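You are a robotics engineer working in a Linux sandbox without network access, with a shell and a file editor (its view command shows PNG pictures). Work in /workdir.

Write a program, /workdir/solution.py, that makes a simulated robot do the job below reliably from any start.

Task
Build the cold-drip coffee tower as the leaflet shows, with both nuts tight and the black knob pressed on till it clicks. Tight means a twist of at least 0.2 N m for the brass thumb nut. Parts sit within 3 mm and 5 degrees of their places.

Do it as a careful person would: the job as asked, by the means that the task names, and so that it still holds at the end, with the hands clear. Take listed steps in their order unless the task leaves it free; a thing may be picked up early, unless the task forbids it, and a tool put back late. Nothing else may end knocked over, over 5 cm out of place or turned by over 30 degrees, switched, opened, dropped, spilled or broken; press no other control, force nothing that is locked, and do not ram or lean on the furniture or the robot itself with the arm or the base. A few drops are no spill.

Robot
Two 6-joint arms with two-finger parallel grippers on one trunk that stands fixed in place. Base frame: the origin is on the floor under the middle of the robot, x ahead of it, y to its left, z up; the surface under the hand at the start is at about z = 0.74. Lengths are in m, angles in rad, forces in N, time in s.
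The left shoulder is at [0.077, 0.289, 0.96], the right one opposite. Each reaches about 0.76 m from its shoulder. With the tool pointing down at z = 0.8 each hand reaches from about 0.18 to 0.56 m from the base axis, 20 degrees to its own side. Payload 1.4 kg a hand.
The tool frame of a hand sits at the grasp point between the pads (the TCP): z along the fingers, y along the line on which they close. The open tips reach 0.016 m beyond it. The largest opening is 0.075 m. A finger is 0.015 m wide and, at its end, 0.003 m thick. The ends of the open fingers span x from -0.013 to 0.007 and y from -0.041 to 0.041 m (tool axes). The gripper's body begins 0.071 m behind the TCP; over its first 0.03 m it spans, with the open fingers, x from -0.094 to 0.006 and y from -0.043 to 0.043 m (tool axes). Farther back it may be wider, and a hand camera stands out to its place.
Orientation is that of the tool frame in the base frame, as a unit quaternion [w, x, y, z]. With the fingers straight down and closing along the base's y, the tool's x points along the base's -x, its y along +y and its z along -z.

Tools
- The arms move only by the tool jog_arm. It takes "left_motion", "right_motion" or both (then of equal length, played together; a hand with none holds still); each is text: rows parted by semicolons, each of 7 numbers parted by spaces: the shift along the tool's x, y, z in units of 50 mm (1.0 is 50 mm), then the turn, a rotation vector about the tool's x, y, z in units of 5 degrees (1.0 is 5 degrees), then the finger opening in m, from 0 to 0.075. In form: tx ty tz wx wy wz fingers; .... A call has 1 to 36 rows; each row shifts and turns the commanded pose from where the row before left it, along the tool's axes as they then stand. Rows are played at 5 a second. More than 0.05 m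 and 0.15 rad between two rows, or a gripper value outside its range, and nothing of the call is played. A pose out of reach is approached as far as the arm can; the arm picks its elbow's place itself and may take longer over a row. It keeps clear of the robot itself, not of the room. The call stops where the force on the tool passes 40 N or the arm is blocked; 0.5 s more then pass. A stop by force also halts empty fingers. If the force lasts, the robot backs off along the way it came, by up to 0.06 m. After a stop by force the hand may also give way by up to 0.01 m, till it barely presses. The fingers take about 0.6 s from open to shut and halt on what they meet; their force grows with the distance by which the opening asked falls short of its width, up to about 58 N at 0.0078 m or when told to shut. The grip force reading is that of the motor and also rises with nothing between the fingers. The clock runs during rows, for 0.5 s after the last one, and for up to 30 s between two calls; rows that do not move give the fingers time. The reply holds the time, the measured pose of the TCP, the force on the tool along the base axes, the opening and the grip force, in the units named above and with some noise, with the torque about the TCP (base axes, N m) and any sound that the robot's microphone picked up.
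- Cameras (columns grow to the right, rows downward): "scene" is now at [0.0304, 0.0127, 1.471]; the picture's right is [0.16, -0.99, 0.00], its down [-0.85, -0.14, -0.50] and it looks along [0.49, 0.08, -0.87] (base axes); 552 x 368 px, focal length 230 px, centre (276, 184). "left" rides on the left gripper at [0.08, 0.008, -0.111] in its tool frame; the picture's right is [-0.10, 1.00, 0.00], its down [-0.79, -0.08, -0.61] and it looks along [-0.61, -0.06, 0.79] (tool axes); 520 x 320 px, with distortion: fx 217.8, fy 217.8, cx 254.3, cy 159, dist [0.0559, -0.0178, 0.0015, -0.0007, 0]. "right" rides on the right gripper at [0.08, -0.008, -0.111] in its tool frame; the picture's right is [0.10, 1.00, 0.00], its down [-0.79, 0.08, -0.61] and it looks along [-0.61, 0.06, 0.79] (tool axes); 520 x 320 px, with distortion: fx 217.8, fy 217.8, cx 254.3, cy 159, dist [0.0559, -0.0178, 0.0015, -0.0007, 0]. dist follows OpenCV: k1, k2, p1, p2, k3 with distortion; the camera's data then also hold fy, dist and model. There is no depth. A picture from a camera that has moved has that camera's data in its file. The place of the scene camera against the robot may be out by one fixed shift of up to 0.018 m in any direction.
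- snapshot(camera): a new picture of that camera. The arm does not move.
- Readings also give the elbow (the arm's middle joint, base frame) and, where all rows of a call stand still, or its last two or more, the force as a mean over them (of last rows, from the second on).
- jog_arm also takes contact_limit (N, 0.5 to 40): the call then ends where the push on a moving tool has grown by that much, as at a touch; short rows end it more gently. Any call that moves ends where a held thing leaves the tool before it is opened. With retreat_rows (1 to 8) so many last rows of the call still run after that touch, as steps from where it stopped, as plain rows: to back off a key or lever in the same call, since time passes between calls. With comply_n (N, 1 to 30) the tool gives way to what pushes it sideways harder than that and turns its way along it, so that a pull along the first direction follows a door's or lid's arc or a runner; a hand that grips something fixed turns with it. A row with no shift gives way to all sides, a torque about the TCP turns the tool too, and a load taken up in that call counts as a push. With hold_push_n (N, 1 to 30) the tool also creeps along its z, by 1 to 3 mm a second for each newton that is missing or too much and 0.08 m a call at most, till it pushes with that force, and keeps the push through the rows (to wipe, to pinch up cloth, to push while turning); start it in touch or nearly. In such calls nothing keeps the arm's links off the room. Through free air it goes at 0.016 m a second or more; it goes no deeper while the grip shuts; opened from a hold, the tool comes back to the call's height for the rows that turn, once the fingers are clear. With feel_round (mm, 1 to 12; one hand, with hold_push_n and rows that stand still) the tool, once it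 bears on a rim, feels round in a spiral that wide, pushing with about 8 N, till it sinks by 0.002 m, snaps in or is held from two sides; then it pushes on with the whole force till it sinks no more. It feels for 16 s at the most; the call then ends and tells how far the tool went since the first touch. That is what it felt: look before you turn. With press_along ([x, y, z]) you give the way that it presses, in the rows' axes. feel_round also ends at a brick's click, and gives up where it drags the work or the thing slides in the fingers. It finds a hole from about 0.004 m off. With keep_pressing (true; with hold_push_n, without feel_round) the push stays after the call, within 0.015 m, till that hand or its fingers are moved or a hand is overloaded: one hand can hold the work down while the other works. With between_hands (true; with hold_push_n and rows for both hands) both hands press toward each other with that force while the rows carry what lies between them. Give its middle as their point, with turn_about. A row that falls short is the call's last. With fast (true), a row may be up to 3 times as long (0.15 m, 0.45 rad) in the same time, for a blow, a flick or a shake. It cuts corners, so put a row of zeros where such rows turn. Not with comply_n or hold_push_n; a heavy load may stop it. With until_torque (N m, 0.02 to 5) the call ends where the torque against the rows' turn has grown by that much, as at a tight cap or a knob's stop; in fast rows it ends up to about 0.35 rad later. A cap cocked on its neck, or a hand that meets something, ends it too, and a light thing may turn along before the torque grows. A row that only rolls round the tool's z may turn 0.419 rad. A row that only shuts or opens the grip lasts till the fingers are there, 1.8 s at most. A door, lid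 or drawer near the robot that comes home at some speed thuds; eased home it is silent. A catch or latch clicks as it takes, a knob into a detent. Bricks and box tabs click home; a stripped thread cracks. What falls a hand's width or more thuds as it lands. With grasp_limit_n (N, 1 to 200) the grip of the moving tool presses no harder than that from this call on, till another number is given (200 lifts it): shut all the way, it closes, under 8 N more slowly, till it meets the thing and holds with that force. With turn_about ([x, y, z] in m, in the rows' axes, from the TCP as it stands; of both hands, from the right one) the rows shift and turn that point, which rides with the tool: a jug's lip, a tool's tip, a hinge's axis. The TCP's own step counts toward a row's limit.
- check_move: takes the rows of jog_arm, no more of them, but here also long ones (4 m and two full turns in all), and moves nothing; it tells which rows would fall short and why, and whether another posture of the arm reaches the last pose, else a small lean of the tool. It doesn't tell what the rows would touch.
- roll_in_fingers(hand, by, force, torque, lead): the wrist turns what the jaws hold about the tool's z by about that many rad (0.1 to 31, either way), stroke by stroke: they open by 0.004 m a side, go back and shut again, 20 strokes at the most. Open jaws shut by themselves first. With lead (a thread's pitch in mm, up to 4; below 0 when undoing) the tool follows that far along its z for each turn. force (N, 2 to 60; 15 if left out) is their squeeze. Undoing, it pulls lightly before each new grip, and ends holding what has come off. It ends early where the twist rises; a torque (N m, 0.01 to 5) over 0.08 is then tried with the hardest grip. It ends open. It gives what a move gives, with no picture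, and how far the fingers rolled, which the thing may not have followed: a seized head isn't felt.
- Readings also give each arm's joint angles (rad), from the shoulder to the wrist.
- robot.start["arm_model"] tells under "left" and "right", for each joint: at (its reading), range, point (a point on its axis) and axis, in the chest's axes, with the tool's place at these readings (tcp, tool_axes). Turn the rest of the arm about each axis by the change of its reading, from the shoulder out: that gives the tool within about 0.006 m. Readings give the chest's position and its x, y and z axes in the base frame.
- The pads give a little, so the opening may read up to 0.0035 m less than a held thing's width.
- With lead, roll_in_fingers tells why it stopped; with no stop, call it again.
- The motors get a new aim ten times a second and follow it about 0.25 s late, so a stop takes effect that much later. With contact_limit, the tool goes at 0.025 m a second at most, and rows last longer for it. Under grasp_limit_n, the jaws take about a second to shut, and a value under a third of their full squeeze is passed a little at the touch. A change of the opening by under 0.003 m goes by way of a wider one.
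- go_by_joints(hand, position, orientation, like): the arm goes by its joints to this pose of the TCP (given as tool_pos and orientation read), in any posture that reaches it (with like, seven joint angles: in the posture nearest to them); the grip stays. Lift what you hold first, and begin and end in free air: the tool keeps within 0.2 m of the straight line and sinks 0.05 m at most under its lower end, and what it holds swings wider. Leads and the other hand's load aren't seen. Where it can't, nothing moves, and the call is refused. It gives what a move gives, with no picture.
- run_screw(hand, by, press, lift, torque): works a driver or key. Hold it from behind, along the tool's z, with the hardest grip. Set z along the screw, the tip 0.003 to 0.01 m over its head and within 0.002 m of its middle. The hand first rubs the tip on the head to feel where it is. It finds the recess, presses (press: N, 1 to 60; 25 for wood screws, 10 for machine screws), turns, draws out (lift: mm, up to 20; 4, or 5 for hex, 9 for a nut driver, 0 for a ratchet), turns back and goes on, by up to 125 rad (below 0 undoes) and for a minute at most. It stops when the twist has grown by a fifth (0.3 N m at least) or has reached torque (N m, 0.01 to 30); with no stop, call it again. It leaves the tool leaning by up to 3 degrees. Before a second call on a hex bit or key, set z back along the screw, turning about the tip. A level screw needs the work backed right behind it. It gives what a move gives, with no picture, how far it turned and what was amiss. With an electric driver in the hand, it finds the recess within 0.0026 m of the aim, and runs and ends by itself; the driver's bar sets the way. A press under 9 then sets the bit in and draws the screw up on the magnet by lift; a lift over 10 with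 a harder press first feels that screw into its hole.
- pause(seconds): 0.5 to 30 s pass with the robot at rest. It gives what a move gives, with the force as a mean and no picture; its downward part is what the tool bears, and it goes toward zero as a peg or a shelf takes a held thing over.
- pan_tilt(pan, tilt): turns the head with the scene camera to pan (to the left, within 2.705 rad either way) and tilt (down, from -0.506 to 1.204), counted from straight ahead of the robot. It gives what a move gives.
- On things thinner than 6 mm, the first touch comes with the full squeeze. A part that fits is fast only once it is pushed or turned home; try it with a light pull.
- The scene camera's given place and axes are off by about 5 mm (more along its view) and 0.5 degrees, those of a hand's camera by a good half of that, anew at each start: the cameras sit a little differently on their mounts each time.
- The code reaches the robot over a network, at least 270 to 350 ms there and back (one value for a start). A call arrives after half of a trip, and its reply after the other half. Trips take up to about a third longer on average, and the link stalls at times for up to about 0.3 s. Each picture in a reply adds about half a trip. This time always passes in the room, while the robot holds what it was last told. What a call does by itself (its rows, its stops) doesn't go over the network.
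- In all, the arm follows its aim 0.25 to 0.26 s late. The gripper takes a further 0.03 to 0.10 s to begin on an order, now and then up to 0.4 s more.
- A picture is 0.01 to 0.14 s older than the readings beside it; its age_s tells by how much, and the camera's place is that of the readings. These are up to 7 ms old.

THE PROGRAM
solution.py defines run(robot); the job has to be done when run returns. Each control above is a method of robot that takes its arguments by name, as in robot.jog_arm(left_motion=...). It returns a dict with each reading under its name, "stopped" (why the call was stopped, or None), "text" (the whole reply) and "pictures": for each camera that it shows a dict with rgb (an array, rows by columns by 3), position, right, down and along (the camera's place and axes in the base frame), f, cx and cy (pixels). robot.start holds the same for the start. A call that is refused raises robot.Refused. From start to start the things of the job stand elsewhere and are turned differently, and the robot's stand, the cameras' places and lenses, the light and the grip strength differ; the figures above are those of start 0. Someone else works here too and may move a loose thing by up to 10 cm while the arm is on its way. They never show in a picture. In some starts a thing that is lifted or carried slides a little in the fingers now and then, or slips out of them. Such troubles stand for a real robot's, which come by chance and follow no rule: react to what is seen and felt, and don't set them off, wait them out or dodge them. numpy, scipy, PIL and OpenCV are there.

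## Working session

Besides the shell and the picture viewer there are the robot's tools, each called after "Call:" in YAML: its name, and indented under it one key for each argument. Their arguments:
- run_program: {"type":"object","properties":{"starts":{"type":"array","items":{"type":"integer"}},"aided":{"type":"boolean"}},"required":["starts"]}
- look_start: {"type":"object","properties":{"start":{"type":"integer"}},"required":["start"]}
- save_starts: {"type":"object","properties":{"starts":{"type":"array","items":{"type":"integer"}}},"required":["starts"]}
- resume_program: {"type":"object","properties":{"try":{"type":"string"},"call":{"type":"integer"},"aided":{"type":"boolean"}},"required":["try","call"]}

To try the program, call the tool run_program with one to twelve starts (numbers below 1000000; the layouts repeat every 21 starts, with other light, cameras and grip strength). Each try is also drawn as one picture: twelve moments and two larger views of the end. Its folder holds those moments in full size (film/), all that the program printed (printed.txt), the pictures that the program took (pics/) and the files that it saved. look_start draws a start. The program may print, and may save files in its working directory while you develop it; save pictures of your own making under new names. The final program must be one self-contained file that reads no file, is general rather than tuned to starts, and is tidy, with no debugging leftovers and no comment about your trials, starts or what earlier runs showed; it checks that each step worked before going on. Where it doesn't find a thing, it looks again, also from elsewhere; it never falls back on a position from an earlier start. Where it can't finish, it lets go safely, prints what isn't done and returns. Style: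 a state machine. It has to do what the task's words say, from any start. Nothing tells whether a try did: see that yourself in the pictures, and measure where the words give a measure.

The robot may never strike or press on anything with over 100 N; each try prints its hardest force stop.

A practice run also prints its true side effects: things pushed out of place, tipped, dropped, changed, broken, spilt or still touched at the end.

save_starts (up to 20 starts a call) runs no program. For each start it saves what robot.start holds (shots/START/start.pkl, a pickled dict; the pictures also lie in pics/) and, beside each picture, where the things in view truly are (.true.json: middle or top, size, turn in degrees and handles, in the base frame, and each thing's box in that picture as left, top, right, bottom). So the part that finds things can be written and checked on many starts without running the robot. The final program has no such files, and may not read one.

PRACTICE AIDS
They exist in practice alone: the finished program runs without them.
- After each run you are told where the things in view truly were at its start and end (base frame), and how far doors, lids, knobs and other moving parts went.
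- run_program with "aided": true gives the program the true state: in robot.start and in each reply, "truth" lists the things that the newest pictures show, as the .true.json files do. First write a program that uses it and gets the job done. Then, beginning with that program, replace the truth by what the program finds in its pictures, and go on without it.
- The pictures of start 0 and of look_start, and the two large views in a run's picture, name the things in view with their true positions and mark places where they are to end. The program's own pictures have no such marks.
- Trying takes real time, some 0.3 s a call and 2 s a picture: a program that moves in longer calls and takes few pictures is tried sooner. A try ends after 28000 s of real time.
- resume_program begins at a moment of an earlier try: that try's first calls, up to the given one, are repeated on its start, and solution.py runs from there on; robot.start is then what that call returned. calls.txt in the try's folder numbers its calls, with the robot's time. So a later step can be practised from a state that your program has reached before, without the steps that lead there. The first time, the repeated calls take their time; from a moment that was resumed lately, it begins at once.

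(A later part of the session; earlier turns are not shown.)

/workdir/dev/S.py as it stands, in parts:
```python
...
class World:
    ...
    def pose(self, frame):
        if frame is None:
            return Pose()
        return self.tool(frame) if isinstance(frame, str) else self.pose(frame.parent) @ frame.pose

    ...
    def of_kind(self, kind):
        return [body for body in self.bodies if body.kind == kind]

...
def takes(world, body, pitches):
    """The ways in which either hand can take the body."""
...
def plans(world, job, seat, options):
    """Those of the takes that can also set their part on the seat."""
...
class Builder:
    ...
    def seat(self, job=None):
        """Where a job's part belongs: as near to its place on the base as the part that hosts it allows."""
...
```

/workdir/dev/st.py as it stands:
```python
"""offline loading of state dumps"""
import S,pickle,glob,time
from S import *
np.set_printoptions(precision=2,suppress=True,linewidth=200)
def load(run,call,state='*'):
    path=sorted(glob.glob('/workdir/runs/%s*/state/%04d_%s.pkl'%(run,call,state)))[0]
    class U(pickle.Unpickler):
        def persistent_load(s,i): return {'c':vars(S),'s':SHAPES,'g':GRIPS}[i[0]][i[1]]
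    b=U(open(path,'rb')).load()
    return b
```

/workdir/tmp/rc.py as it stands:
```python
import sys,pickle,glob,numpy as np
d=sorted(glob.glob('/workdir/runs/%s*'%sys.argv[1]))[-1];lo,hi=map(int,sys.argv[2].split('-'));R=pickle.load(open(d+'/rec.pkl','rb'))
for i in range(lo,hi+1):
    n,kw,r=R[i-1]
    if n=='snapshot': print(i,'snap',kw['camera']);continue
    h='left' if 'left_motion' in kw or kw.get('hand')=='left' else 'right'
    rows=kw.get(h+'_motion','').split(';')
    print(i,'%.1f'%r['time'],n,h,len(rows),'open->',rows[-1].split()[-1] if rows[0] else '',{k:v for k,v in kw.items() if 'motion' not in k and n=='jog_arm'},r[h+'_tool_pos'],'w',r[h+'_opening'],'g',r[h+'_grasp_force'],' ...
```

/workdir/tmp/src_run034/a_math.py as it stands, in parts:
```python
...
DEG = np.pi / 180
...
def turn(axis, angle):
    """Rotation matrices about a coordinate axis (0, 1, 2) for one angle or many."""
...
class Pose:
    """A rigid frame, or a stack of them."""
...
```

```bash
cd /workdir; python3 tmp/rc.py 034_start48 862-870 | cut -c1-260; ls runs/034_start48/state | tail -n 16; for r in 49 50; do grep -n -B7 -A3 "missed the nut" runs/034_start$r/log.txt | cut -c1-200; done
```

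```text
862 snap left
863 2203.9 jog_arm left 12 open-> 0.074000 {} [0.3519, 0.2809, 0.8033] w 0.0741 g 0.1 F [0.3, -0.2, 0.5] T [0.01, -0.02, -0.02]  
864 2205.6 jog_arm left 4 open-> 0.074000 {} [0.3514, 0.2806, 0.8027] w 0.0741 g 0.2 F [0.1, 0.8, 0.3] T [0.0, 0.01, 0.02]  
865 2208.1 jog_arm left 2 open-> 0.000000 {'grasp_limit_n': 20} [0.3515, 0.2804, 0.8027] w 0.0567 g 17.4 F [0.0, -0.2, -0.1] T [-0.01, 0.01, 0.0]  
866 2210.6 jog_arm left 8 open-> 0.000000 {} [0.3432, 0.28, 0.8226] w 0.0567 g 17.7 F [0.2, -1.2, -1.6] T [0.02, 0.03, 0.0]  
867 2213.8 jog_arm left 21 open-> 0.000000 {} [0.368, 0.2576, 0.995] w 0.0362 g 0.1 F [0.5, -1.1, -1.4] T [-0.01, -0.04, 0.03] stopped in row 9 (left hand): the held thing left the tool; the commanded pose is now the measured one 
868 2214.9 go_by_joints left 1 open->  {} [0.3703, 0.2574, 0.9937] w 0.0212 g 0.1 F [0.0, -0.4, -1.2] T [0.01, 0.01, 0.0]  
869 2216.0 go_by_joints right 1 open->  {} [0.3093, -0.432, 1.079] w 0.0746 g 0.1 F [-0.5, -0.6, -0.6] T [-0.02, -0.03, -0.01]  
870 2217.1 go_by_joints left 1 open->  {} [0.3699, 0.2574, 0.9937] w 0.0006 g 0.0 F [0.2, -0.6, 0.1] T [0.0, 0.04, 0.02]  
0855_approach.pkl
0862_grasp.pkl
0866_carry.pkl
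0867_recover.pkl
0869_choose.pkl
0869_survey.pkl
0887_choose.pkl
0887_survey.pkl
0906_choose.pkl
0906_survey.pkl
0924_choose.pkl
0924_survey.pkl
0943_choose.pkl
0943_let_go.pkl
0943_withdraw.pkl
0948_report.pkl
293-518 1351 stroke True 17.00 -70.88 24.60
294-521 1367 slipped
295-526 1373 LOOK 17 0.52 [-0.2  0.1  0.7] [431.  133.2] 89.42
296-527 1376 TW 0 33.57 [1. 3. 4.] [ 2.  -1.8  1.2] [ -1.9  -3.6   5.2  -7.1  -6.9 -11.1] [ -4.4 -16.5  12.9 -17.6 -11.8 -20.4] 47.70
297-528 1377 TW 0 32.47 [2. 2. 2.] [ 1.3 -2.8  0.9] [ -1.9  -3.5   5.1  -6.9  -7.  -11. ] [ -4.9 -12.3  10.  -14.7 -11.  -23.9] 47.70
298-529 1378 TW 0 31.27 [ 0. -1.  2.] [ 1.9 -2.4  0.6] [ -2.   -3.4   4.9  -6.7  -7.2 -10.9] [ -6.9 -12.9   7.6 -12.1 -16.8 -25.1] 47.70
299-530 1379 TW 0 30.37 [2. 4. 2.] [ 1.5 -0.9  1.1] [ -2.   -3.3   4.7  -6.4  -7.3 -10.7] [ -4.5 -10.3   5.5  -6.9  -8.9 -21. ] 47.70
300:531 1382 SETBACK tighten the fingers missed the nut 
301-537 1390 revisit 0.61 [-0.4 -0.5  0.4] 0.91
302-543 1401 LOOK 0 0.58 [-0.4 -0.4  0.7] [430.7 133.3] 89.46
303-544 1411 slipped
297-544 1373 stroke True 7.00 -65.85 23.40
298-547 1390 slipped
299-552 1398 LOOK 17 0.60 [-0.8 -0.   0.9] [438.2 178.4] 97.42
300-553 1401 TW 0 33.32 [3. 1. 3.] [ 2.4 -2.8 -0.4] [ -0.9  -2.4   3.6  -4.9  -4.3 -10.7] [  1.2  -9.   -0.5  -1.  -11.7 -21. ] 47.70
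301-554 1402 TW 0 32.15 [ 1. -1.  6.] [ 2.1 -1.9  0.6] [ -1.   -2.3   3.5  -4.7  -4.4 -10.7] [  0.9  -6.3   3.6  -2.8 -10.4 -17.8] 47.70
302-555 1403 TW 0 30.83 [2. 1. 1.] [ 2.6 -0.8  1.2] [ -1.   -2.2   3.4  -4.6  -4.4 -10.6] [ -0.8  -4.6  -0.   -3.1 -12.6 -21.2] 47.70
303-556 1404 TW 0 29.50 [0. 3. 9.] [ 1.4 -1.2  0.8] [ -1.   -2.1   3.3  -4.4  -4.5 -10.6] [ -3.7  -4.2   0.6   0.1 -12.6 -22.9] 47.70
304:557 1407 SETBACK tighten the fingers missed the nut 
305-563 1415 revisit 0.75 [-0.7 -0.   0.7] 0.53
306-569 1426 LOOK 0 0.64 [-0.8  0.   0.8] [438.2 178.1] 97.49
307-570 1437 slipped
--
379-707 1862 TW 0 31.72 [1. 2. 1.] [ 1.7 -0.9  1. ] [ -2.3  -3.5   4.2  -6.   -7.4 -11.2] [ -6.6  -7.6   4.3 -14.3 -21.1 -26. ] 48.00
380-708 1863 TW 0 30.31 [3. 0. 4.] [ 1.6 -1.6 -0.3] [ -2.4  -3.3   4.   -5.7  -7.6 -11.1] [ -5.4  -8.2   5.4 -16.1 -17.9 -27. ] 48.00
381-709 1864 TW 0 28.91 [3. 4. 6.] [ 1.4 -2.   0.3] [ -2.5  -3.2   3.8  -5.5  -7.7 -11. ] [ -4.3  -9.    5.7 -16.2 -16.9 -26. ] 48.00
382-711 1868 TW 0.10 27.08 [ 0. -1.  6.] [ 0.8 -1.   3.6] [ -2.5  -3.1   3.7  -5.3  -7.8 -10.9] [-15.8  -6.2   7.3 -11.9 -34.9 -46. ] 22.80
383-712 1869 TW 0.11 25.14 [-2. -1. 10.] [ 1.5 -0.7  3.9] [ -2.7  -2.8   3.4  -4.8  -8.1 -10.7] [ -8.   -3.9   4.1  -9.  -24.6 -37.1] 22.80
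384-713 1870 TW 0.26 22.67 [-5. -2. 15.] [ 1.6 -0.4  3.2] [ -2.7  -2.6   3.1  -4.4  -8.3 -10.5] [ -8.9  -6.2   6.9 -12.4 -31.6 -44.8] 22.90
385-714 1871 TW 0.34 19.37 [-3. -3.  2.] [ 0.7 -1.1  2.3] [ -2.9  -2.4   2.8  -3.9  -8.5 -10.3] [-11.3 -14.   13.8 -25.7 -48.8 -52.1] 15.50
386:714 1871 SETBACK tighten the fingers missed the nut 
387-721 1881 revisit 0.66 [-0.1  0.   0.4] 1.02
388-727 1892 LOOK 0 0.59 [-0.2  0.   0.5] [439.1 179.5] 96.67
389-728 1902 slipped
```

```bash
cd /workdir; for r in 48 49 50; do echo "== $r"; awk '/PLAN nut 1/{f=1} /PLAN upper collar/{f=0} f' runs/034_start$r/log.txt | grep -vE " align |grasp miss|suit" | awk '/ TW /{printf "%s %s TW load %s sw %s T %s %s %s %s w %s\n",$1,$2,$4,$5,$6,$7,$8,$9,$NF; next} {print}' | cut -c1-110; done | grep -v "TW load 0 " | head -n 330
```

```text
== 48
505 1174 PLAN nut 1 left 40 0.12 3.74 -48 -26 60
513 1198 approach 0.78
519 1211 width 25.10 18.4
520 1213 SETBACK grasp the left hand has lost its hold 
540 1251 find nut 0.61 [ 389.5 -114.   740. ] 0.00
540 1251 PLAN nut 1 left 40 0.12 3.75 -18 -26 60
548 1273 approach 0.86
551 1280 width 23.20 17.5
556 1294 carry 0.76 [ 0.1 -0.8 32. ] [ 7.9 -0.1 21. ] 0.57
564 1308 enter [ 0.4 -0.6 -0.8] [-2.5  1.6  0.4]
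565 1310 press [-1.3 -0.1 -4. ] [ 1.5 -0.6  0.2]
566 1312 press [-0.3  0.2 -8.8] [-2.5  1.2  4.7]
569 1314 thread [-0.3  0.3  8.3] 60.00
574 1322 LOOK 0 0.67 [0.  0.1 8.4] [471.2 148.6] 88.01
575 1332 stroke True 6.00 -59.69 23.80
578 1346 stroke True 4.00 -59.89 25.10
581 1362 stroke True 7.00 -59.58 23.90
585 1369 LOOK 3 0.60 [-0.   0.1  7.3] [471.1 148.6] 88.08
586 1378 stroke True 6.00 -59.95 25.40
589 1393 stroke True 5.00 -59.55 23.70
592 1408 stroke True 3.00 -59.90 25.20
596 1415 LOOK 6 0.61 [-0.1  0.1  6.1] [470.9 148.5] 87.99
597 1425 stroke True 7.00 -59.87 24.00
600 1439 stroke True 5.00 -59.63 25.50
603 1454 stroke True 7.00 -60.10 23.90
607 1462 LOOK 9 0.61 [-0.1  0.2  4.9] [470.7 148.6] 87.99
608 1471 stroke True 8.00 -59.74 25.20
611 1486 stroke True 7.00 -59.75 23.60
614 1501 stroke True 9.00 -59.95 25.20
618 1508 LOOK 12 0.61 [-0.1  0.2  3.7] [470.8 148.5] 87.86
619 1518 stroke True 6.00 -59.65 23.80
622 1532 stroke True 8.00 -59.72 25.50
625 1547 stroke True 6.00 -59.32 23.80
629 1554 LOOK 15 0.61 [-0.   0.1  2.5] [470.6 148.2] 87.79
630 1563 stroke True 5.00 -59.98 25.20
633 1578 stroke True 7.00 -59.65 23.80
637 1586 LOOK 17 0.55 [-0.1  0.2  1.7] [470.5 148.2] 87.72
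638 1597 stroke True 6.00 -59.82 24.90
642 1604 LOOK 18 0.63 [-0.2  0.1  1.4] [470.4 148.4] 87.73
643 1616 stroke True 8.00 -59.71 23.30
647 1623 LOOK 19 0.62 [-0.2  0.1  1.1] [470.7 148.5] 87.72
648 1634 stroke True -2.00 -59.36 23.10
651 1650 stroke True -4.00 -59.46 23.60
656 1658 LOOK 21 0.59 [-0.1  0.2  0.8] [471.2 148.1] 87.44
662 1668 TW load 0.10 sw 28.01 T [10. -2. 24.] [ w 23.40
663 1669 TW load 0.07 sw 26.71 T [12. 8. 27.] [ w 23.20
664 1671 TW load 0.03 sw 25.98 T [21. -1. 28.] [ w 23.10
665 1672 TW load 0.00 sw 25.56 T [13. 14. 24.] [ w 23.10
666 1673 TW load 0.00 sw 25.01 T [12. 17. 22.] [ w 23.10
667 1674 TW load 0.00 sw 24.62 T [16. 9. 25.] [ w 23.10
668 1676 TW load 0.00 sw 24.13 T [18. 16. 25.] [ w 23.10
669 1677 TW load 0.00 sw 23.74 T [18. 2. 29.] [ w 23.10
670 1678 TW load 0.00 sw 23.41 T [19. 16. 29.] [ w 23.10
671 1680 TW load 0.07 sw 22.98 T [14. 8. 31.] [ w 23.10
672 1681 TW load 0.22 sw 22.29 T [14. 10. 40.] [ w 23.20
673 1682 TW load 0.30 sw 21.39 T [12. 13. 48.] [ w 23.20
673 1682 TARE 0.05
676 1684 LOOK 21 0.55 [-0.1  0.2  1. ] [471.5 148. ] 87.16
677 1687 release 42.00 41.90
680 1689 CHECK nut 1 0.60 [0.2 0.1 0.9] 0.25 0.67
680 1689 PLAN nut 2 left 25 0.12 3.97 -48 -15 54
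686 1706 amiss base 0.42
686 1706 find base 0.17 0.17 0.16 [592.8 126.9 740. ] 0.00
688 1710 approach 0.84
691 1718 width 24.90 17.7
696 1734 carry 0.71 [ 0.2 -0.9 30.9] [ 6.2 -0.  21.1] 0.29
704 1748 enter [ 0.3 -0.1 -1.4] [-2.3 -0.5  0.7]
705 1750 press [-0.5 -0.3 -9. ] [ 3.2 -1.1  1.5]
708 1752 thread [-0.8  0.   7.8] 54.00
713 1760 LOOK 0 0.74 [-0.4  0.4  8. ] [471.5 148.3] 87.13
714 1769 stroke True 8.00 -53.54 25.30
717 1782 stroke True 8.00 -53.94 24.10
720 1796 stroke True 4.00 -53.94 25.60
724 1803 LOOK 3 0.76 [-0.5  0.6  6.9] [471.7 148.3] 87.13
725 1811 stroke True 4.00 -53.98 25.10
728 1825 stroke True 4.00 -53.95 24.00
731 1839 stroke True 4.00 -54.00 25.40
735 1846 LOOK 6 0.78 [-0.5  0.6  5.8] [471.8 148.5] 87.23
736 1854 stroke True 6.00 -54.05 24.80
739 1868 stroke True 3.00 -53.84 23.70
742 1882 stroke True 5.00 -54.03 25.40
746 1888 LOOK 9 0.72 [-0.5  0.7  4.7] [471.9 148.6] 87.08
747 1897 stroke True 5.00 -53.91 24.90
750 1911 stroke True 7.00 -54.22 23.60
753 1925 stroke True 5.00 -53.85 25.20
757 1932 LOOK 12 0.75 [-0.5  0.6  3.5] [472.2 148.7] 87.19
758 1941 stroke True 4.00 -53.89 25.00
761 1954 stroke True 5.00 -53.83 23.70
764 1968 stroke True 6.00 -53.74 25.10
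768 1975 LOOK 15 0.76 [-0.5  0.7  2.4] [472.4 148.8] 87.18
769 1983 stroke True 4.00 -54.12 24.80
772 1997 stroke True 9.00 -53.84 23.90
776 2004 LOOK 17 0.74 [-0.6  0.6  1.8] [472.4 148.8] 87.23
777 2015 stroke True 5.00 -54.01 25.00
781 2022 LOOK 18 0.72 [-0.6  0.6  1.5] [472.4 149.2] 87.24
782 2032 stroke True 4.00 -53.69 24.60
786 2039 LOOK 19 0.76 [-0.6  0.6  1.1] [472.5 148.9] 87.19
787 2050 stroke True 5.00 -53.80 23.10
790 2066 stroke True 26.00 -52.95 24.20
795 2073 LOOK 21 0.69 [-0.8  0.4  0.5] [472.6 149. ] 87.17
801 2083 TW load 0.10 sw 27.14 T [-2. 2. 31.] [ w 24.70
802 2085 TW load 0.13 sw 26.19 T [-2. 3. 32.] [ w 24.70
803 2086 TW load 0.17 sw 25.60 T [ 3. 4. 34.] w 24.70
804 2087 TW load 0.17 sw 25.19 T [ 4. 11. 31.] w 24.70
805 2089 TW load 0.19 sw 24.53 T [ 4. 3. 27.] w 24.70
806 2090 TW load 0.14 sw 24.16 T [-1. 4. 30.] [ w 24.70
807 2091 TW load 0.16 sw 23.65 T [-3. 2. 30.] [ w 24.70
808 2092 TW load 0.11 sw 23.21 T [ 5. 2. 34.] w 24.70
809 2094 TW load 0.13 sw 22.79 T [ 3. 6. 34.] w 24.70
810 2095 TW load 0.10 sw 22.51 T [-2. 5. 28.] [ w 24.70
811 2096 TW load 0.17 sw 22.10 T [ 1. 8. 29.] w 24.70
812 2098 TW load 0.15 sw 21.73 T [-8. 4. 35.] [ w 24.70
813 2099 TW load 0.24 sw 21.21 T [-17. -1. 33.] [-0.3 w 24.70
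814 2100 TW load 0.22 sw 20.80 T [-12. 1. 35.] [ w 24.70
815 2101 TW load 0.33 sw 20.13 T [-15. 4. 40.] [0.2 w 24.70
816 2103 TW load 0.35 sw 19.55 T [-8. 10. 49.] [ w 24.70
816 2103 TARE 0.05
819 2104 LOOK 21 0.71 [-0.8  0.3  0.5] [472.7 148.4] 87.07
820 2107 release 42.00 41.80
823 2110 CHECK nut 2 0.72 [0.2 0.9 0.5] 0.30 0.75
== 49
428 1000 PLAN nut 1 left 45 0.15 3.34 -66 -32 72
436 1024 approach 0.75
439 1032 width 23.50 16.1
444 1046 carry 0.63 [ 1.1 -1.2 31. ] [ 7.4 -0.1 22.9] 0.22
448 1053 enter [ 0.3  0.  -4.4] [-0.9 -0.2 -0.6]
449 1055 press [-0.8 -0.5 -8.4] [ 2.2 -0.8  1.3]
452 1057 thread [-0.5  0.3  7.9] 72.00
457 1066 LOOK 0 0.56 [-0.1  0.2  8.1] [433.5 135.1] 87.49
458 1076 stroke True 5.00 -71.45 25.40
461 1093 stroke True 2.00 -71.54 24.90
464 1110 stroke True 3.00 -71.94 23.80
468 1118 LOOK 3 0.54 [-0.1  0.3  6.6] [433.4 135.1] 87.60
469 1128 stroke True 6.00 -71.64 23.70
472 1145 stroke True 7.00 -71.69 23.60
475 1162 stroke True 2.00 -71.75 23.80
479 1170 LOOK 6 0.51 [-0.1  0.3  5.2] [433.4 135. ] 87.60
480 1180 stroke True 3.00 -71.64 23.80
483 1197 stroke True 3.00 -71.76 24.00
486 1214 stroke True 2.00 -71.55 24.20
490 1222 LOOK 9 0.51 [-0.1  0.2  3.7] [433.3 134.8] 87.52
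491 1232 stroke True 5.00 -71.66 23.90
494 1250 stroke True 6.00 -71.84 23.70
497 1266 stroke True 5.00 -71.43 23.50
501 1274 LOOK 12 0.58 [-0.2  0.2  2.3] [433.3 134.7] 87.51
502 1285 stroke True 6.00 -71.57 23.60
506 1293 LOOK 13 0.56 [-0.2  0.1  1.9] [433.1 134.8] 87.53
508 1308 stroke True 5.00 -71.93 23.50
512 1330 stroke True -1.00 -71.65 23.60
516 1338 LOOK 15 0.52 [-0.2  0.1  0.9] [433.1 134.7] 87.56
518 1351 stroke True 17.00 -70.88 24.60
521 1367 slipped
526 1373 LOOK 17 0.52 [-0.2  0.1  0.7] [431.  133.2] 89.42
531 1382 SETBACK tighten the fingers missed the nut 
537 1390 revisit 0.61 [-0.4 -0.5  0.4] 0.91
543 1401 LOOK 0 0.58 [-0.4 -0.4  0.7] [430.7 133.3] 89.46
544 1411 slipped
549 1417 LOOK 1 0.52 [-0.2 -0.3  0.7] [427.3 131.2] 92.18
555 1427 TW load 0.10 sw 26.94 T [20. -1. 32.] [ w 23.70
556 1428 TW load 0.07 sw 25.53 T [18. 8. 29.] [ w 23.70
557 1429 TW load 0.03 sw 24.99 T [14. 4. 32.] [-0.3 w 23.70
558 1431 TW load 0.01 sw 24.41 T [18. -1. 31.] [ w 23.70
559 1432 TW load 0.07 sw 23.90 T [16. 7. 32.] [ w 23.70
560 1433 TW load 0.20 sw 22.88 T [15. -7. 34.] [ w 23.70
561 1434 TW load 0.24 sw 22.10 T [ 9. -9. 39.] w 23.70
562 1436 TW load 0.21 sw 21.39 T [10. 3. 33.] [ w 23.70
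563 1437 TW load 0.10 sw 20.82 T [15. -1. 36.] [ w 23.70
564 1438 TW load 0.06 sw 20.00 T [22. -1. 40.] [ w 23.70
565 1439 TW load 0.04 sw 19.60 T [ 8. 1. 33.] w 23.70
566 1440 TW load 0.16 sw 19.08 T [10. 9. 41.] [ w 23.70
566 1440 TARE 0.05
569 1442 LOOK 1 0.45 [-0.3 -0.3  0.6] [427.  131.1] 92.39
570 1444 release 42.00 41.90
573 1447 amiss rack 0.49
573 1447 find rack None None
573 1447 CHECK nut 1 0.53 [-0.2  0.4  0.6] 0.60 0.71
573 1447 PLAN nut 2 left 20 0.12 3.09 -54 -16 72
581 1467 approach 0.77
584 1474 width 23.60 16.5
589 1490 carry 0.75 [ 0.1  0.8 33.3] [ 4.2 -0.1 20.7] 0.92
594 1499 enter [ 0.2 -0.2 -1.3] [-2.8  1.8  0.8]
595 1501 press [-0.2  0.5 -7.8] [ 2.4 -0.6  1.4]
598 1502 thread [-0.8  0.2  7.5] 72.00
603 1511 LOOK 0 0.81 [-0.4  0.2  7.8] [427. 131.] 92.27
604 1520 stroke True 2.00 -71.60 25.20
607 1536 stroke True 8.00 -71.69 24.70
610 1552 stroke True 5.00 -71.48 23.70
614 1560 LOOK 3 0.83 [-0.6  0.1  6.4] [426.8 131.1] 92.24
615 1569 stroke True 6.00 -71.65 24.00
618 1585 stroke True 4.00 -71.71 24.00
621 1601 stroke True 8.00 -71.15 24.00
625 1608 LOOK 6 0.73 [-0.6  0.1  5.1] [427.1 130.8] 92.29
626 1618 stroke True 7.00 -71.46 23.80
629 1634 stroke True 8.00 -71.30 23.90
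632 1650 stroke True 5.00 -71.57 23.80
636 1657 LOOK 9 0.72 [-0.7  0.1  3.7] [427.1 130.7] 92.27
637 1667 stroke True 9.00 -71.49 23.70
640 1682 stroke True 9.00 -71.27 23.60
643 1698 stroke True 5.00 -71.55 23.90
647 1706 LOOK 12 0.72 [-0.7  0.2  2.3] [427.2 130.9] 92.28
648 1715 stroke True 5.00 -71.63 23.90
652 1737 stroke True 6.00 -71.67 23.40
656 1759 stroke True 3.00 -71.50 23.50
660 1766 LOOK 15 0.75 [-0.7  0.2  0.8] [427.3 130.8] 92.34
662 1781 stroke True 18.00 -70.42 24.60
666 1800 stroke True 18.00 -70.28 24.60
670 1807 LOOK 17 0.69 [-0.6  0.3  0.2] [427.4 131.1] 92.34
671 1812 stroke False 1.00 71.86 23.50
678 1820 LOOK 18 0.72 [-0.6  0.2  0.2] [426.9 130.6] 92.43
684 1830 TW load 0.10 sw 27.89 T [ -5. -12. 36.] w 23.00
685 1831 TW load 0.20 sw 26.52 T [-13. 1. 32.] [ w 23.00
686 1832 TW load 0.30 sw 25.42 T [-12. -15. 36.] [0. w 23.00
687 1833 TW load 0.38 sw 24.31 T [-16. -18. 37.] [ w 23.00
688 1834 TW load 0.36 sw 23.37 T [ -6. -15. 36.] w 23.00
689 1836 TW load 0.37 sw 22.33 T [-10. -11. 39.] [0.7 w 23.00
690 1837 TW load 0.38 sw 21.35 T [-10. -14. 42.] [1.4 w 23.10
690 1837 TARE 0.06
693 1838 LOOK 18 0.78 [-0.6  0.1  0.2] [426.8 130.6] 92.52
694 1841 release 42.00 41.90
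697 1844 CHECK nut 2 0.78 [0.1 0.5 0.1] 0.47 0.72
== 50
459 1055 PLAN nut 1 left 30 0.14 3.39 -6 -22 66
467 1080 approach 0.80
469 1086 width 24.60 15.7
474 1099 amiss rack 0.49
474 1099 find rack 0.18 0.17 0.16 [572.4  75.9 740. ] 0.00
474 1099 carry 0.65 [-0.5 -0.3 33.1] [ 6.6 -0.  21.1] 0.38
478 1107 enter [-0.4  0.2 -5. ] [-2.5  0.8  1.1]
479 1109 press [-1.   0.  -4.6] [ 1.4 -0.6  2.2]
480 1111 press [-1.1 -0.  -8.9] [-1.2  1.4  2.4]
483 1113 amiss rack 0.49
483 1113 find rack 0.32 0.21 0.19 [582.8  15.8 740. ] 0.00
483 1113 thread [-0.6 -0.1  8.4] 66.00
488 1122 LOOK 0 0.68 [-0.3  0.1  8.1] [439.6 178.9] 97.98
489 1132 stroke True 4.00 -65.90 25.00
492 1147 stroke True 5.00 -66.01 25.00
495 1162 stroke True 7.00 -65.57 25.40
499 1169 LOOK 3 0.67 [-0.4  0.1  6.8] [439.8 178.9] 98.08
500 1178 stroke True 3.00 -65.86 25.10
503 1194 stroke True 5.00 -65.73 25.40
506 1210 stroke True 5.00 -65.85 25.50
510 1217 LOOK 6 0.65 [-0.5  0.   5.5] [439.7 178.7] 98.20
511 1226 stroke True 5.00 -65.56 23.60
514 1242 stroke True 4.00 -65.81 23.70
517 1257 stroke True 7.00 -65.61 23.80
521 1264 LOOK 9 0.61 [-0.6  0.1  4.2] [439.7 178.7] 98.26
522 1274 stroke True 6.00 -65.83 24.20
525 1289 stroke True 4.00 -65.73 23.90
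528 1305 stroke True 6.00 -65.91 23.70
532 1312 LOOK 12 0.66 [-0.7  0.1  2.8] [439.7 178.7] 98.30
533 1322 stroke True 8.00 -65.95 23.60
536 1337 stroke True 4.00 -65.64 23.80
539 1355 stroke True 2.00 -65.85 23.40
543 1362 LOOK 15 0.69 [-0.7  0.1  1.4] [439.4 178.5] 98.38
544 1373 stroke True 7.00 -65.85 23.40
547 1390 slipped
552 1398 LOOK 17 0.60 [-0.8 -0.   0.9] [438.2 178.4] 97.42
557 1407 SETBACK tighten the fingers missed the nut 
563 1415 revisit 0.75 [-0.7 -0.   0.7] 0.53
569 1426 LOOK 0 0.64 [-0.8  0.   0.8] [438.2 178.1] 97.49
570 1437 slipped
575 1443 LOOK 1 0.61 [-0.7 -0.1  0.8] [437.9 178. ] 97.45
581 1452 TW load 0.10 sw 27.27 T [ 9. -1. 28.] w 24.50
582 1454 TW load 0.23 sw 25.41 T [ 2. -4. 27.] w 24.40
583 1455 TW load 0.24 sw 24.07 T [ 8. -3. 22.] w 24.30
584 1456 TW load 0.22 sw 22.78 T [ 4. 0. 21.] w 24.20
585 1457 TW load 0.07 sw 22.01 T [15. 4. 16.] [ w 24.20
586 1458 TW load 0.06 sw 21.24 T [14. 5. 16.] [ w 24.20
587 1460 TW load 0.07 sw 20.40 T [ 8. 1. 15.] w 24.10
588 1461 TW load 0.10 sw 18.55 T [ 5. -2. 10.] w 23.40
589 1462 TW load 0.11 sw 16.36 T [12. 4. 12.] [ w 23.40
590 1463 TW load 0.09 sw 14.74 T [11. 4. 19.] [ w 23.10
591 1465 TW load 0.12 sw 13.46 T [ 7. 1. 31.] w 23.00
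592 1466 TW load 0.11 sw 13.05 T [11. -5. 27.] [ w 23.00
593 1467 TW load 0.23 sw 12.22 T [ 3. 0. 31.] w 23.00
594 1468 TW load 0.29 sw 11.17 T [ 5. 4. 36.] w 23.10
595 1470 TW load 0.35 sw 10.06 T [ 7. 3. 37.] w 23.10
596 1471 TW load 0.34 sw 9.36 T [-2. 1. 38.] [ w 23.10
597 1472 TW load 0.38 sw 8.05 T [10. -5. 40.] [-0.5 w 23.10
597 1472 TARE 0.05
600 1473 LOOK 1 0.63 [-0.8 -0.1  1. ] [438.1 178.3] 97.27
601 1476 release 42.00 42.10
604 1479 CHECK nut 1 0.67 [0.  0.9 1. ] 1.02 0.70
604 1479 PLAN nut 2 left 45 0.18 3.37 -36 -11 72
612 1499 amiss rack 0.48
612 1499 find rack 0.29 0.28 0.24 [579.1  28.3 740. ] 0.00
612 1499 approach 0.77
614 1505 width 23.30 16.5
619 1519 carry 0.57 [-0.1  0.5 29.2] [ 7.3 -0.  22.1] 1.20
622 1522 amiss rack 0.46
622 1522 find rack 0.20 0.20 0.18 [576.3  16.7 740. ] 0.00
626 1532 enter [ 0.8 -0.2  0.4] [-2.8  1.6  1.4]
627 1534 press [0.6 0.2 0.2] [-3.1  0.   3.8]
628 1536 press [-1.3 -0.2 -9.9] [-1.3  0.9  3.7]
631 1538 thread [-1.2  0.5  7.8] 72.00
636 1546 LOOK 0 0.62 [-0.2  0.1  7.9] [438.1 178.3] 97.32
637 1557 stroke True 4.00 -71.37 25.70
640 1574 stroke True 6.00 -71.65 24.60
643 1591 stroke True 6.00 -71.81 23.80
647 1599 LOOK 3 0.59 [-0.2  0.1  6.6] [438.1 177.9] 97.26
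648 1609 stroke True 6.00 -71.71 24.00
651 1626 stroke True 6.00 -71.62 23.70
654 1643 stroke True 5.00 -71.73 23.90
658 1651 LOOK 6 0.55 [-0.2  0.   5.2] [438.3 178.3] 97.43
659 1662 stroke True 3.00 -71.77 23.80
662 1679 stroke True 3.00 -71.47 23.70
665 1696 stroke True 2.00 -71.91 23.80
669 1704 LOOK 9 0.54 [-0.2  0.   3.7] [438.1 178.4] 97.53
670 1714 stroke True 9.00 -71.62 23.70
673 1732 stroke True 4.00 -71.81 24.10
676 1748 stroke True 6.00 -71.42 23.90
680 1757 LOOK 12 0.58 [-0.2  0.1  2.3] [437.9 178.3] 97.52
681 1767 stroke True 5.00 -71.42 23.70
685 1775 LOOK 13 0.58 [-0.2  0.1  1.9] [437.8 178.3] 97.62
687 1790 stroke True 2.00 -71.75 23.60
691 1813 stroke True 8.00 -71.99 23.70
695 1822 LOOK 15 0.58 [-0.2  0.1  0.9] [437.8 178.4] 97.73
697 1836 stroke True 18.00 -70.98 24.60
700 1852 slipped
705 1858 LOOK 17 0.46 [-0.3 -0.1  0.6] [439.2 179.5] 96.81
711 1868 TW load 0.10 sw 27.08 T [ 0. -1. 6.] w 22.80
712 1869 TW load 0.11 sw 25.14 T [-2. -1. 10.] [ w 22.80
713 1870 TW load 0.26 sw 22.67 T [-5. -2. 15.] [ w 22.90
714 1871 TW load 0.34 sw 19.37 T [-3. -3. 2.] [ w 15.50
714 1871 SETBACK tighten the fingers missed the nut 
721 1881 revisit 0.66 [-0.1  0.   0.4] 1.02
727 1892 LOOK 0 0.59 [-0.2  0.   0.5] [439.1 179.5] 96.67
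728 1902 slipped
733 1910 LOOK 1 0.49 [-0.2  0.1  0.6] [439.4 179.6] 96.81
```

```bash
cd /workdir/dev; grep FINAL ../runs/034_start50/log.txt | cut -c1-400; grep -n "filter" ../runs/034_start50/log.txt | tail -n 8 | cut -c1-150; cat > l1.py <<'E'
from st import *
S.note=lambda *a:None
b=load('034_start48',887,'choose'); w=b.world
body=w.of_kind('flask')[0]; job=next(j for j in b.jobs if j.kind=='flask'); seat=b.seat(job)
print(w.pose(body).p, w.pose(body).R[:,2], body.known)
t=time.time()
T=takes(w,body,np.arange(-110,111,5)*DEG); print(time.time()-t)
for k in T: print(k.hand, round(k.pitch/DEG), k.costs, [(round(p.cost,2),round(p.leave_yaw/DEG)) for p in plans(w,job,seat,[k])])
p0=w.pose(body)
for dh in range(0,360,30):
    R=turn(2,dh*DEG); c=p0.p+0.039*p0.R[:,2]
    body.pose=Pose(c-R@(c-p0.p),R@p0.R)
    T=takes(w,body,np.arange(-110,111,10)*DEG)
    print(round(np.arctan2(*body.pose.R[1::-1,2])/DEG), [(k.hand[0],round(k.pitch/DEG),round(k.costs.min(),1)) for k in T])
E
OMP_NUM_THREADS=1 python3 l1.py | sed 's/np.float64//g'; grep -n "RANGE\|LIMITS\|def joint_room" -A2 ../src/a_math.py | head -n 30
```

```text
915 2293 FINAL ('carafe', array([0.2, 2.3])) ('funnel lid', array([-1.8, -0.5])) ('amber cylinder', array([-0.1,  0.1])) ('filter disc', array([2.9, 4. ])) ('drip dish', array([ 1.3, -0.3])) ('water flask', array([0.3, 0.7])) ('needle', array([ 1.1, -0.6])) ('wooden lid', array([1. , 0.5])) ('knob', array([ 0.4, -0.4]))
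12:7 9 find filter 0.60 0.35 [349.  492.3 740. ] 0.00
158:278 659 PLAN filter disc left 40 0.28 1.05 78 8 0
174:308 726 CHECK filter disc 0.44 [ 0.2 -0.6  0.3] 0.67 0.57
503:915 2293 FINAL ('carafe', array([0.2, 2.3])) ('funnel lid', array([-1.8, -0.5])) ('amber cylinder', array([-0.1,  0.1])) ('filter disc', array([2.
[0.38 0.31 0.77] [0.77 0.64 0.  ] True
0.5360755920410156
left 75 [0.22] [((1.25), -3)]
left 80 [0.16] [((1.36), -3)]
left 85 [0.15] [((1.52), -3)]
left 90 [0.15] [((1.71), -3)]
left 95 [0.15] [((1.93), -21)]
left 100 [0.15] [((2.27), -15)]
left 105 [0.15] []
left 110 [0.15] []
40 [('l', 80, (0.2)), ('l', 90, (0.1)), ('l', 100, (0.1)), ('l', 110, (0.2))]
70 [('l', -100, (2.3)), ('l', -90, (2.5)), ('l', 80, (0.4)), ('l', 90, (0.3)), ('l', 100, (0.4)), ('l', 110, (0.4))]
100 [('l', -100, (0.9)), ('l', -90, (0.8)), ('l', -80, (1.1)), ('l', 80, (1.1)), ('l', 90, (1.0)), ('l', 100, (1.2)), ('l', 110, (2.0))]
130 [('l', -100, (0.3)), ('l', -90, (0.3)), ('l', -80, (0.3)), ('l', -70, (0.3)), ('l', -60, (0.5)), ('l', -50, (1.1)), ('l', -40, (2.1)), ('l', 70, (2.9)), ('l', 80, (2.7))]
160 [('l', -110, (0.3)), ('l', -100, (0.2)), ('l', -90, (0.1)), ('l', -80, (0.1)), ('l', -70, (0.1)), ('l', -60, (0.1)), ('l', -50, (0.1)), ('l', -40, (0.2))]
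-170 [('l', -110, (0.3)), ('l', -100, (0.1)), ('l', -90, (0.1)), ('l', -80, (0.1)), ('l', -70, (0.1)), ('l', -60, (0.1)), ('l', -50, (0.1)), ('l', -40, (0.2))]
-140 [('l', -110, (0.2)), ('l', -100, (0.2)), ('l', -90, (0.2)), ('l', -80, (0.2)), ('l', -70, (0.2)), ('l', -60, (0.2)), ('l', -50, (0.2)), ('l', -40, (0.2))]
-110 [('l', -110, (0.3)), ('l', -100, (0.3)), ('l', -90, (0.4)), ('l', -80, (0.5)), ('l', -70, (0.6)), ('l', 100, (2.6))]
-80 [('l', -110, (0.9)), ('l', -100, (1.2)), ('l', -90, (2.3)), ('l', -80, (4.1)), ('l', 100, (1.5)), ('l', 110, (0.9))]
-50 [('l', 110, (0.4))]
-20 [('l', 80, (1.1)), ('l', 90, (0.6)), ('l', 100, (0.3)), ('l', 110, (0.2))]
10 [('l', 80, (0.2)), ('l', 90, (0.1)), ('l', 100, (0.1)), ('l', 110, (0.1))]
194:def joint_room(q):
195-    """How far the joints are from their stops, and the elbow from stretched; negative when out of reach."""
196-    room = np.minimum(q - Q_LOW, Q_HIGH - q).min(-1)
```

```bash
cd /workdir; cat src/f_find.py src/j_eyes.py
```

```text
# ---------------------------------------------------------------- finding parts on the table

def ring(radius, height, count=10):
    return [(radius * np.cos(a), radius * np.sin(a), height) for a in np.arange(count) * 2 * np.pi / count]


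def lattice(xs, ys, height):
    return [(x, y, height) for x in xs for y in ys]


# Mean and spread of brightness, red against green and blue against green, all relative to the table's green.
COLOURS = {
    "green": ((0, 0, 0), (0.35, 0.04, 0.035)), "paper": ((0.55, 0.15, 0.04), (0.25, 0.04, 0.04)),
    "walnut": ((-0.31, 0.31, -0.02), (0.2, 0.07, 0.05)), "cherry": ((-0.24, 0.43, -0.11), (0.28, 0.08, 0.08)),
    "birch": ((0.16, 0.29, -0.19), (0.3, 0.06, 0.06)), "cork": ((0.02, 0.37, -0.29), (0.2, 0.04, 0.05)),
    "brass": ((0.08, 0.33, -0.48), (0.3, 0.06, 0.19)), "black": ((-0.6, 0.14, 0.09), (0.22, 0.05, 0.04)),
    "amber": ((-0.16, 0.48, -0.29), (0.2, 0.11, 0.11)), "blue": ((0.05, -0.11, 0.31), (0.25, 0.08, 0.09)),
    "glass": ((0.18, -0.01, 0.05), (0.2, 0.04, 0.025)), "white": ((0.58, 0.13, 0.06), (0.16, 0.03, 0.025)),
    "steel": ((0.32, 0.1, 0.09), (0.18, 0.03, 0.025)), "ceramic": ((0.4, 0.16, 0.01), (0.2, 0.03, 0.025)),
}
# Where each part shows which colour, in the order in which the parts are sought.
PROBES = {
    "leaflet": [("paper", [(x, 0.577 * z, z) for x in range(-200, 201, 25) for z in (12, 60, 130)]),
                ("green", lattice((-250, -240, -230, -220, 220, 230, 240, 250), (-5, 10), 0))],
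    "base": [("walnut", lattice((-72, -48, 48, 72), (-38, -20, 20, 38), 18) + ring(18, 18, 4)), ("brass", ring(33, 22))],
    "rack": [("birch", lattice((-35, 0, 40, 68), (-36, 0, 36), 8)),
             ("cherry", [(x, y, z) for x, y in PEGS for z in (45, 70, 92)])],
    "shelf": [("walnut", lattice((-70, -48, -26, 26, 48, 70), (-22, 22), 9) + lattice((-44, -30, 30, 44), (0,), 9))],
    "flask": [("blue", ring(20, 30) + ring(20, 62))],
    "amber": [("amber", ring(17, 28) + ring(17, 54))],
    "cork": [("cork", ring(24, 9) + ring(11, 9, 5))],
    "lid": [("cherry", ring(24, 11) + ring(14, 11, 5))],
    "funnel": [("white", ring(23, 13))],
    "dish": [("steel", ring(20, 12))],
    "filter": [("ceramic", ring(16, 5))],
    "collar": [("black", ring(20, 14))],
    "nut": [("brass", ring(9, 11))],
    "knob": [("black", ring(6, 11, 5) + ring(6, 21, 5))],
    "carafe": [("glass", ring(20, 14) + ring(20, 44))],
    "pillar": [("cherry", [(0, 0, z) for z in (15, 35, 55, 75)])],
    "needle": [],
}
# How a part that has fallen over rests: its colour, and the two points (r, z) of its profile that touch the table.
FALLEN = {
    "pillar": ("cherry", (8.8, 0), (8.8, 90)), "amber": ("amber", (26, 17), (26, 65)), "flask": ("blue", (29, 17), (29, 77)),
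    "carafe": ("glass", (29, 1), (29, 57)), "needle": ("steel", (7, 29.5), (5.6, 91)), "knob": ("black", (11.7, 13), (11.6, 23)),
}
GRID = 0.003
GRID_X, GRID_Y = np.arange(0.12, 0.84, GRID), np.arange(-0.36, 0.63, GRID)


def grid_points(height):
    return np.stack(np.broadcast_arrays(GRID_X[:, None], GRID_Y, TABLE_Z + height), -1)


def rests(kind, fallen):
    """The ways in which a part may rest: its pose over a point on the table, its probes there, and headings to try."""
    yaws = {"base": np.arange(0, 180, 10), "shelf": np.arange(0, 180, 10), "rack": np.arange(0, 360, 12),
            "leaflet": np.arange(-120, -59, 4)}.get(kind, np.zeros(1)) * DEG
    found = [(Pose(), PROBES[kind], yaws)] if PROBES[kind] else []
    if fallen and kind in FALLEN:
        colour, (r0, z0), (r1, z1) = FALLEN[kind]
        R = turn(1, np.arctan2(z1 - z0, r1 - r0))
        xs = np.linspace(-0.4, 0.4, 6) * (z1 - z0)
        probes = [(colour, lattice(xs, (-0.5 * r0, 0, 0.5 * r0) if r0 > 10 else (0,), round(r0)))]
        found.append((Pose(-R @ [r0 + r1, 0, z0 + z1] * MM / 2, R), probes, np.arange(0, 180, 10) * DEG))
    return found


class Tones:
    """A view's colours against the table's green, where no known thing covers the table."""

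    def __init__(self, view):
        self.view, self.spots, self.likeness = view, {}, {}
        columns, rows = np.meshgrid(np.arange(1, view.width, 3.0), np.arange(1, view.height, 3.0))
        lens = np.array([[view.focal, 0, view.centre[0]], [0, view.focal, view.centre[1]], [0, 0, 1]])
        rays = cv2.undistortPoints(np.stack([columns, rows], -1).reshape(-1, 1, 2), lens, view.dist)[:, 0]
        rays = np.c_[rays, np.ones(len(rays))] @ view.pose.R.T
        self.ground = view.pose.p + rays * ((TABLE_Z - view.pose.p[2]) / np.minimum(rays[:, 2:], -0.2))
        self.coarse = columns.shape
        self.mask()
        light = np.log(view.rgb.astype(np.float32) + 12)
        tones = light @ np.float32([[1 / 3, 1, 0], [1 / 3, -1, -1], [1 / 3, 0, 1]])
        middle = (abs(self.ground[:, :2] - [0.42, 0.15]) < [0.2, 0.3]).all(1)
        sample = tones[1::3, 1::3].reshape(-1, 3)[middle & (self.free[1::3, 1::3].ravel() > 0)]
        self.usable = len(sample) > 300
        if self.usable:
            greenness = -sample[:, 1] - 0.5 * sample[:, 2]
            self.tones = tones - np.median(sample[greenness > np.percentile(greenness, 55)], axis=0)

    def mask(self):
        covered = self.view.hidden(self.ground).reshape(self.coarse).astype(np.uint8)
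        covered = cv2.resize(cv2.dilate(covered, np.ones((2, 2))), None, fx=3, fy=3, interpolation=cv2.INTER_NEAREST)
        self.free = np.ones((self.view.height, self.view.width), np.float32)
        self.free[:len(covered), :covered.shape[1]] -= covered[:self.view.height, :self.view.width]

    def on_grid(self, colour, height):
        """How like the colour the grid's points at this height look, and which of them are in plain sight."""
        if colour not in self.likeness:
            mean, sigma = np.float32(COLOURS[colour])
            self.likeness[colour] = np.exp(-0.5 * (((self.tones - mean) / sigma) ** 2).sum(2))
        if height not in self.spots:
            X = grid_points(height * MM)
            self.spots[height] = np.where(self.view.shows(X)[..., None], self.view.project(X), -9).astype(np.float32)
        return np.stack([cv2.remap(layer, self.spots[height], None, cv2.INTER_LINEAR)
                         for layer in (self.likeness[colour] * self.free, self.free)], -1)


class Table:
    """The green table's rectangle. A wall rises from its left edge, and hides a strip of the green in its shade."""

    SHADE = 0.015

    def __init__(self, green):
        green = cv2.morphologyEx(green.astype(np.uint8), cv2.MORPH_OPEN, np.ones((3, 3)))
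        _, labels, stats, _ = cv2.connectedComponentsWithStats(cv2.dilate(green, np.ones((11, 11))))
        cells = grid_points(0)[(labels == 1 + stats[1:, 4].argmax()) & (green > 0), :2]
        centre, size, angle = cv2.minAreaRect(cells.astype(np.float32))
        quarter = round(angle / 90)
        self.pose, self.half = standing(*centre, (angle - 90 * quarter) * DEG), np.roll(size, quarter) / 2

    def inside(self, X):
        return (self.half - abs(self.pose.inward(X)[..., :2])).min(-1)

    def wall_gap(self, X):
        return self.half[1] + self.SHADE - self.pose.inward(X)[..., 1]


class Finder:
    """Seeks parts that stand on the table in some views: by colour over a grid, then by their outlines."""

    def __init__(self, world, views):
        self.world, self.views = world, views
        for view in views:
            world.restage(view)
        self.tones = [tones for tones in map(Tones, views) if tones.usable]

    def seen(self, colour, height):
        return sum((tones.on_grid(colour, height) for tones in self.tones),
                   np.zeros((len(GRID_X), len(GRID_Y), 2), np.float32))

    def table(self):
        green = self.seen("green", 0)
        return Table(green[..., 0] > 0.15 + 0.3 * green[..., 1])

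    def colour_peaks(self, probes, yaws, allowed, count):
        groups = [(self.seen(colour, z), np.array([p for p in points if p[2] == z]) * MM)
                  for colour, points in probes for z in {p[2] for p in points}]
        groups = [(np.pad(layer, ((90, 90), (90, 90), (0, 0))), points) for layer, points in groups]
        scores = []
        for yaw in yaws:
            total = sum(layer[i:i + len(GRID_X), j:j + len(GRID_Y)] for layer, points in groups
                        for i, j in 90 + np.round(points @ turn(2, yaw).T / GRID).astype(int)[:, :2])
            scores.append(total[..., 0] / (total[..., 1] + 0.25 * sum(len(points) for _, points in groups)))
        score, best = np.max(scores, 0) * allowed, np.argmax(scores, 0)
        peaks = []
        while len(peaks) < count and score.max() > max([0.15] + [0.5 * peak for peak, _ in peaks]):
            i, j = np.unravel_index(score.argmax(), score.shape)
            peaks.append((score[i, j], standing(GRID_X[i], GRID_Y[j], yaws[best[i, j]])))
            score[max(i - 4, 0):i + 5, max(j - 4, 0):j + 5] = 0
        return peaks

    def sightings(self, family):
        found = []
        for view in self.views:
            others, view.occluders = view.occluders, view.occluders + self.world.pieces(family)
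            found += [Sighting(self.world, view, body) for body in family if self.world.in_front(view, body)]
            view.occluders = others
        return [sighting.place(self.world) for sighting in found if len(sighting.X) >= 8]

    def outline_fit(self, family, pose, rest):
        """Shifts and turns the pose on the table to where the outline fits best; gives the fit and the body's pose."""
        body = family[0]
        body.parent, body.pose = None, pose @ rest
        reach = 0.02 if body.kind == "leaflet" else 0.008
        swing = 0.2 if lying(rest) else 0 if body.round else 0.06 if body.kind == "leaflet" else 0.12
        sightings = self.sightings(family)
        if not sightings:
            return 0, pose
        best = np.zeros(3)
        for blur, width in ((2.0, 1), (1.0, 0.35), (1.0, 0.12)):
            tries = best + self.world.rng.uniform(-1, 1, (300 if swing else 120, 3)) * [reach, reach, swing] * width
            twists = (twist_map(np.eye(3), pose.p)[:, [0, 1, 5]] @ tries.T).astype(np.float32)
            score = 0
            for s in sightings:
                every = len(s.X) // 60 + 1
                moved = s.uv[::every] + np.moveaxis(s.motion[::every] @ twists, 2, 0)
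                score = score + s.view.edge_support(moved, s.normal[::every], blur).sum(1)
            best = tries[np.argmax(score)]
        body.pose = standing(*(pose.p[:2] + best[:2]), pose.yaw + best[2]) @ rest
        for sighting in sightings:
            sighting.place(self.world).measure(1.0)
        weights = np.array([min(len(s.X), 40) * s.share for s in sightings])
        return weights @ [s.fit for s in sightings] / (weights.sum() + 2), body.pose

    def vacant(self, body):
        """The cells of the grid that no other thing takes up, and where the body was not sought in vain."""
        cells = self.world.table.inside(grid_points(0)) > -0.01
        for other in self.world.present():
            if other.parent is None:
                near = norm(grid_points(0) - other.pose.p) < 2 * other.pieces[0].bound + 0.03
                X = other.pose.inward(grid_points(0.003)[near])
                cells[near] &= np.min([piece.distance(X) for piece in other.pieces if piece.solid], 0) > 0.006
        for point in body.decoys:
            cells &= norm(grid_points(0) - point) > 0.02
        return cells

    def perches(self, body):
        """The likeliest poses in which the body stands on something of the tower, each with its rest above the table."""
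        world, found = self.world, []
        pieces = [(piece, pose, top_of(piece, pose)) for _, piece, pose in world.pieces(world.family(world.of_kind("base")[0]))]
        for support, at, top in pieces:
            X = grid_points(top - TABLE_Z).reshape(-1, 3)
            X = X[(norm((X - at.p)[:, :2]) < half_width(support)) & (norm((X - body.lost_at)[:, :2]) < 0.08)]
            for piece, pose, high in pieces:
                if high > top + 0.006:
                    X = X[piece.distance(pose.inward(X + 0.008 * UP)) > radius_of(body) - 0.004]
            if len(X) and half_width(support) > 0.02 and top < body.lost_at[2] + 0.01:
                score = 0
                for view in self.views:
                    points, tangent, _ = view.outline(body.pieces, Pose(X.mean(0)), 6)
                    normal = view.normals(points + X.mean(0), tangent)
                    support_ = view.edge_support(view.project(points + X[:, None]), normal, 1.5)
                    score = score + (support_ * view.shows(points + X[:, None])).sum(1)
                found.append((standing(*X[np.argmax(score), :2]), Pose((top - TABLE_Z) * UP)))
        return found

    def find(self, body, fallen, allowed=True):
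        """Puts the body where it is found among the allowed cells of the grid; tells whether it was."""
        family = self.world.family(body)
        before, allowed, tried = (body.parent, body.pose), allowed & self.vacant(body), []
        for rest, probes, yaws in rests(body.kind, fallen):
            for colour, pose in self.colour_peaks(probes, yaws, allowed, 5):
                for swing in np.arange(0, 360, 90 if body.kind == "rack" else 180 if lying(rest) else 360) * DEG:
                    fit, found = self.outline_fit(family, standing(*pose.p[:2], pose.yaw + swing), rest)
                    tried.append((fit * np.sqrt(colour), found))
        for pose, rest in self.perches(body) if body.round and body.lost_at is not None else ():
            fit, found = self.outline_fit(family, pose, rest)
            tried.append((0.7 * fit * (fit > 0.42), found))
        body.parent, body.pose = before
        score, pose = max(tried, key=lambda entry: entry[0], default=(0, None))
        note("find", body.kind, *sorted([entry[0] for entry in tried])[:-4:-1], pose and pose.p / MM, pose and pose.tilt / DEG)
        if score < 0.2:
            return False
        perched = pose.p[2] > TABLE_Z + 0.01 and not lying(pose)
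        self.world.put(body, None, pose, spread(0.004, 0.002, 0.06, 1e-3) if perched else
                       spread(0.01, 2e-4, 1e-3, 0.05 if body.has_heading else 1e-3))
        for view in self.views:
            view.occluders = view.occluders + self.world.pieces(family)
        for tones in self.tones:
            tones.mask()
        return True


# ---------------------------------------------------------------- keeping track of the table

IN_HAND = np.array([0.0015, 0.0003, 0.0015, 0.012, 0.05, 0.012])
SLIDE = np.array([0.001, 0, 0.001, 0.004, 0.025, 0.004])


def fit_of(sightings):
    weights = [min(len(s.X), 60) for s in sightings]
    return np.dot(weights, [s.fit for s in sightings]) / (sum(weights) + 3)


class Eyes:
    """Takes pictures and keeps the world's parts in line with them."""

    def __init__(self, robot, world):
        self.robot, self.world = robot, world
        self.views, self.seen, self.moved = [], {}, []

    def picture(self, camera):
        return self.world.view(camera, self.robot.snapshot(camera=camera)["pictures"][camera])

    def study(self, views, only=None):
        self.seen = {body: seen for body, seen in self.seen.items() if only and body not in only}
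        for view in views:
            for body, sighting in self.world.see(view, only).items():
                self.seen.setdefault(body, []).append(sighting)

    def fit(self, *bodies):
        """How well the best of the pictures that show the bodies agrees with them; None if none shows them."""
        fits = []
        for view in self.views:
            seen = [s for body in bodies for s in self.seen.get(body, []) if s.view is view]
            if any(len(s.X) >= 25 and s.share > 0.3 for s in seen):
                fits.append(fit_of(seen))
        return max(fits, default=None)

    def amiss(self, *bodies):
        fit = self.fit(*bodies)
        return fit is not None and fit < (0.38 if len(bodies) == 1 else 0.5)

    def look(self, *cameras):
        """Takes pictures, and seeks what they do not show at its place."""
        self.views = [self.picture(camera) for camera in cameras]
        self.study(self.views)
        for body in self.world.present():
            if not isinstance(body.parent, Body) and self.amiss(*self.world.family(body)):
                before = self.world.pose(body)
                note("amiss", body.kind, self.fit(*self.world.family(body)))
                if self.refit(body) or body.parent is None and self.refind(body):
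                    note("MOVED", body.kind, (self.world.pose(body).p - before.p) / MM, self.fit(*self.world.family(body)))
                    after = self.world.pose(body)
                    if norm(after.p - before.p) + 0.06 * body.has_heading * norm(rotvec(before.R.T @ after.R)) > 0.005:
                        self.moved.append(body)

    def attempt(self, body, change):
        """Keeps a change to the body only if the pictures then show it well, and better than before."""
        family = self.world.family(body)
        saved, seen, before = self.world.save(), dict(self.seen), self.fit(*family) or 0
        if change():
            self.study(self.views, family)
            if (self.fit(*family) or 0) > max(0.53, before + 0.1):
                return True
        self.world.restore(saved)
        self.seen = seen
        return False

    def refit(self, body):
        if body.parent in SIDE:
            sigma = 7 * SLIDE
        elif body.parent is None:
            sigma = spread(0.007, 0, 0, 0.1 * body.has_heading)
        else:
            sigma = spread(0.004, 0, 0, 0) if body.built else spread(0.003, 0.004, 0.1, 0)
        return self.attempt(body, lambda: self.world.loosen(body, sigma) or True)

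    def refind(self, body):
        near = norm(grid_points(0) - self.world.pose(body).p) < 0.13

        def seek():
            body.known = False
            return Finder(self.world, self.views).find(body, lying(body.pose), near)
        return self.attempt(body, seek)

    def seek(self, views, first):
        """Seeks all parts whose place is unknown; at first none has fallen over, and the table is unknown too."""
        finder = Finder(self.world, views)
        if first:
            self.world.table = finder.table()
        for body in self.world.bodies:
            if not body.known:
                finder.find(body, not first)
```

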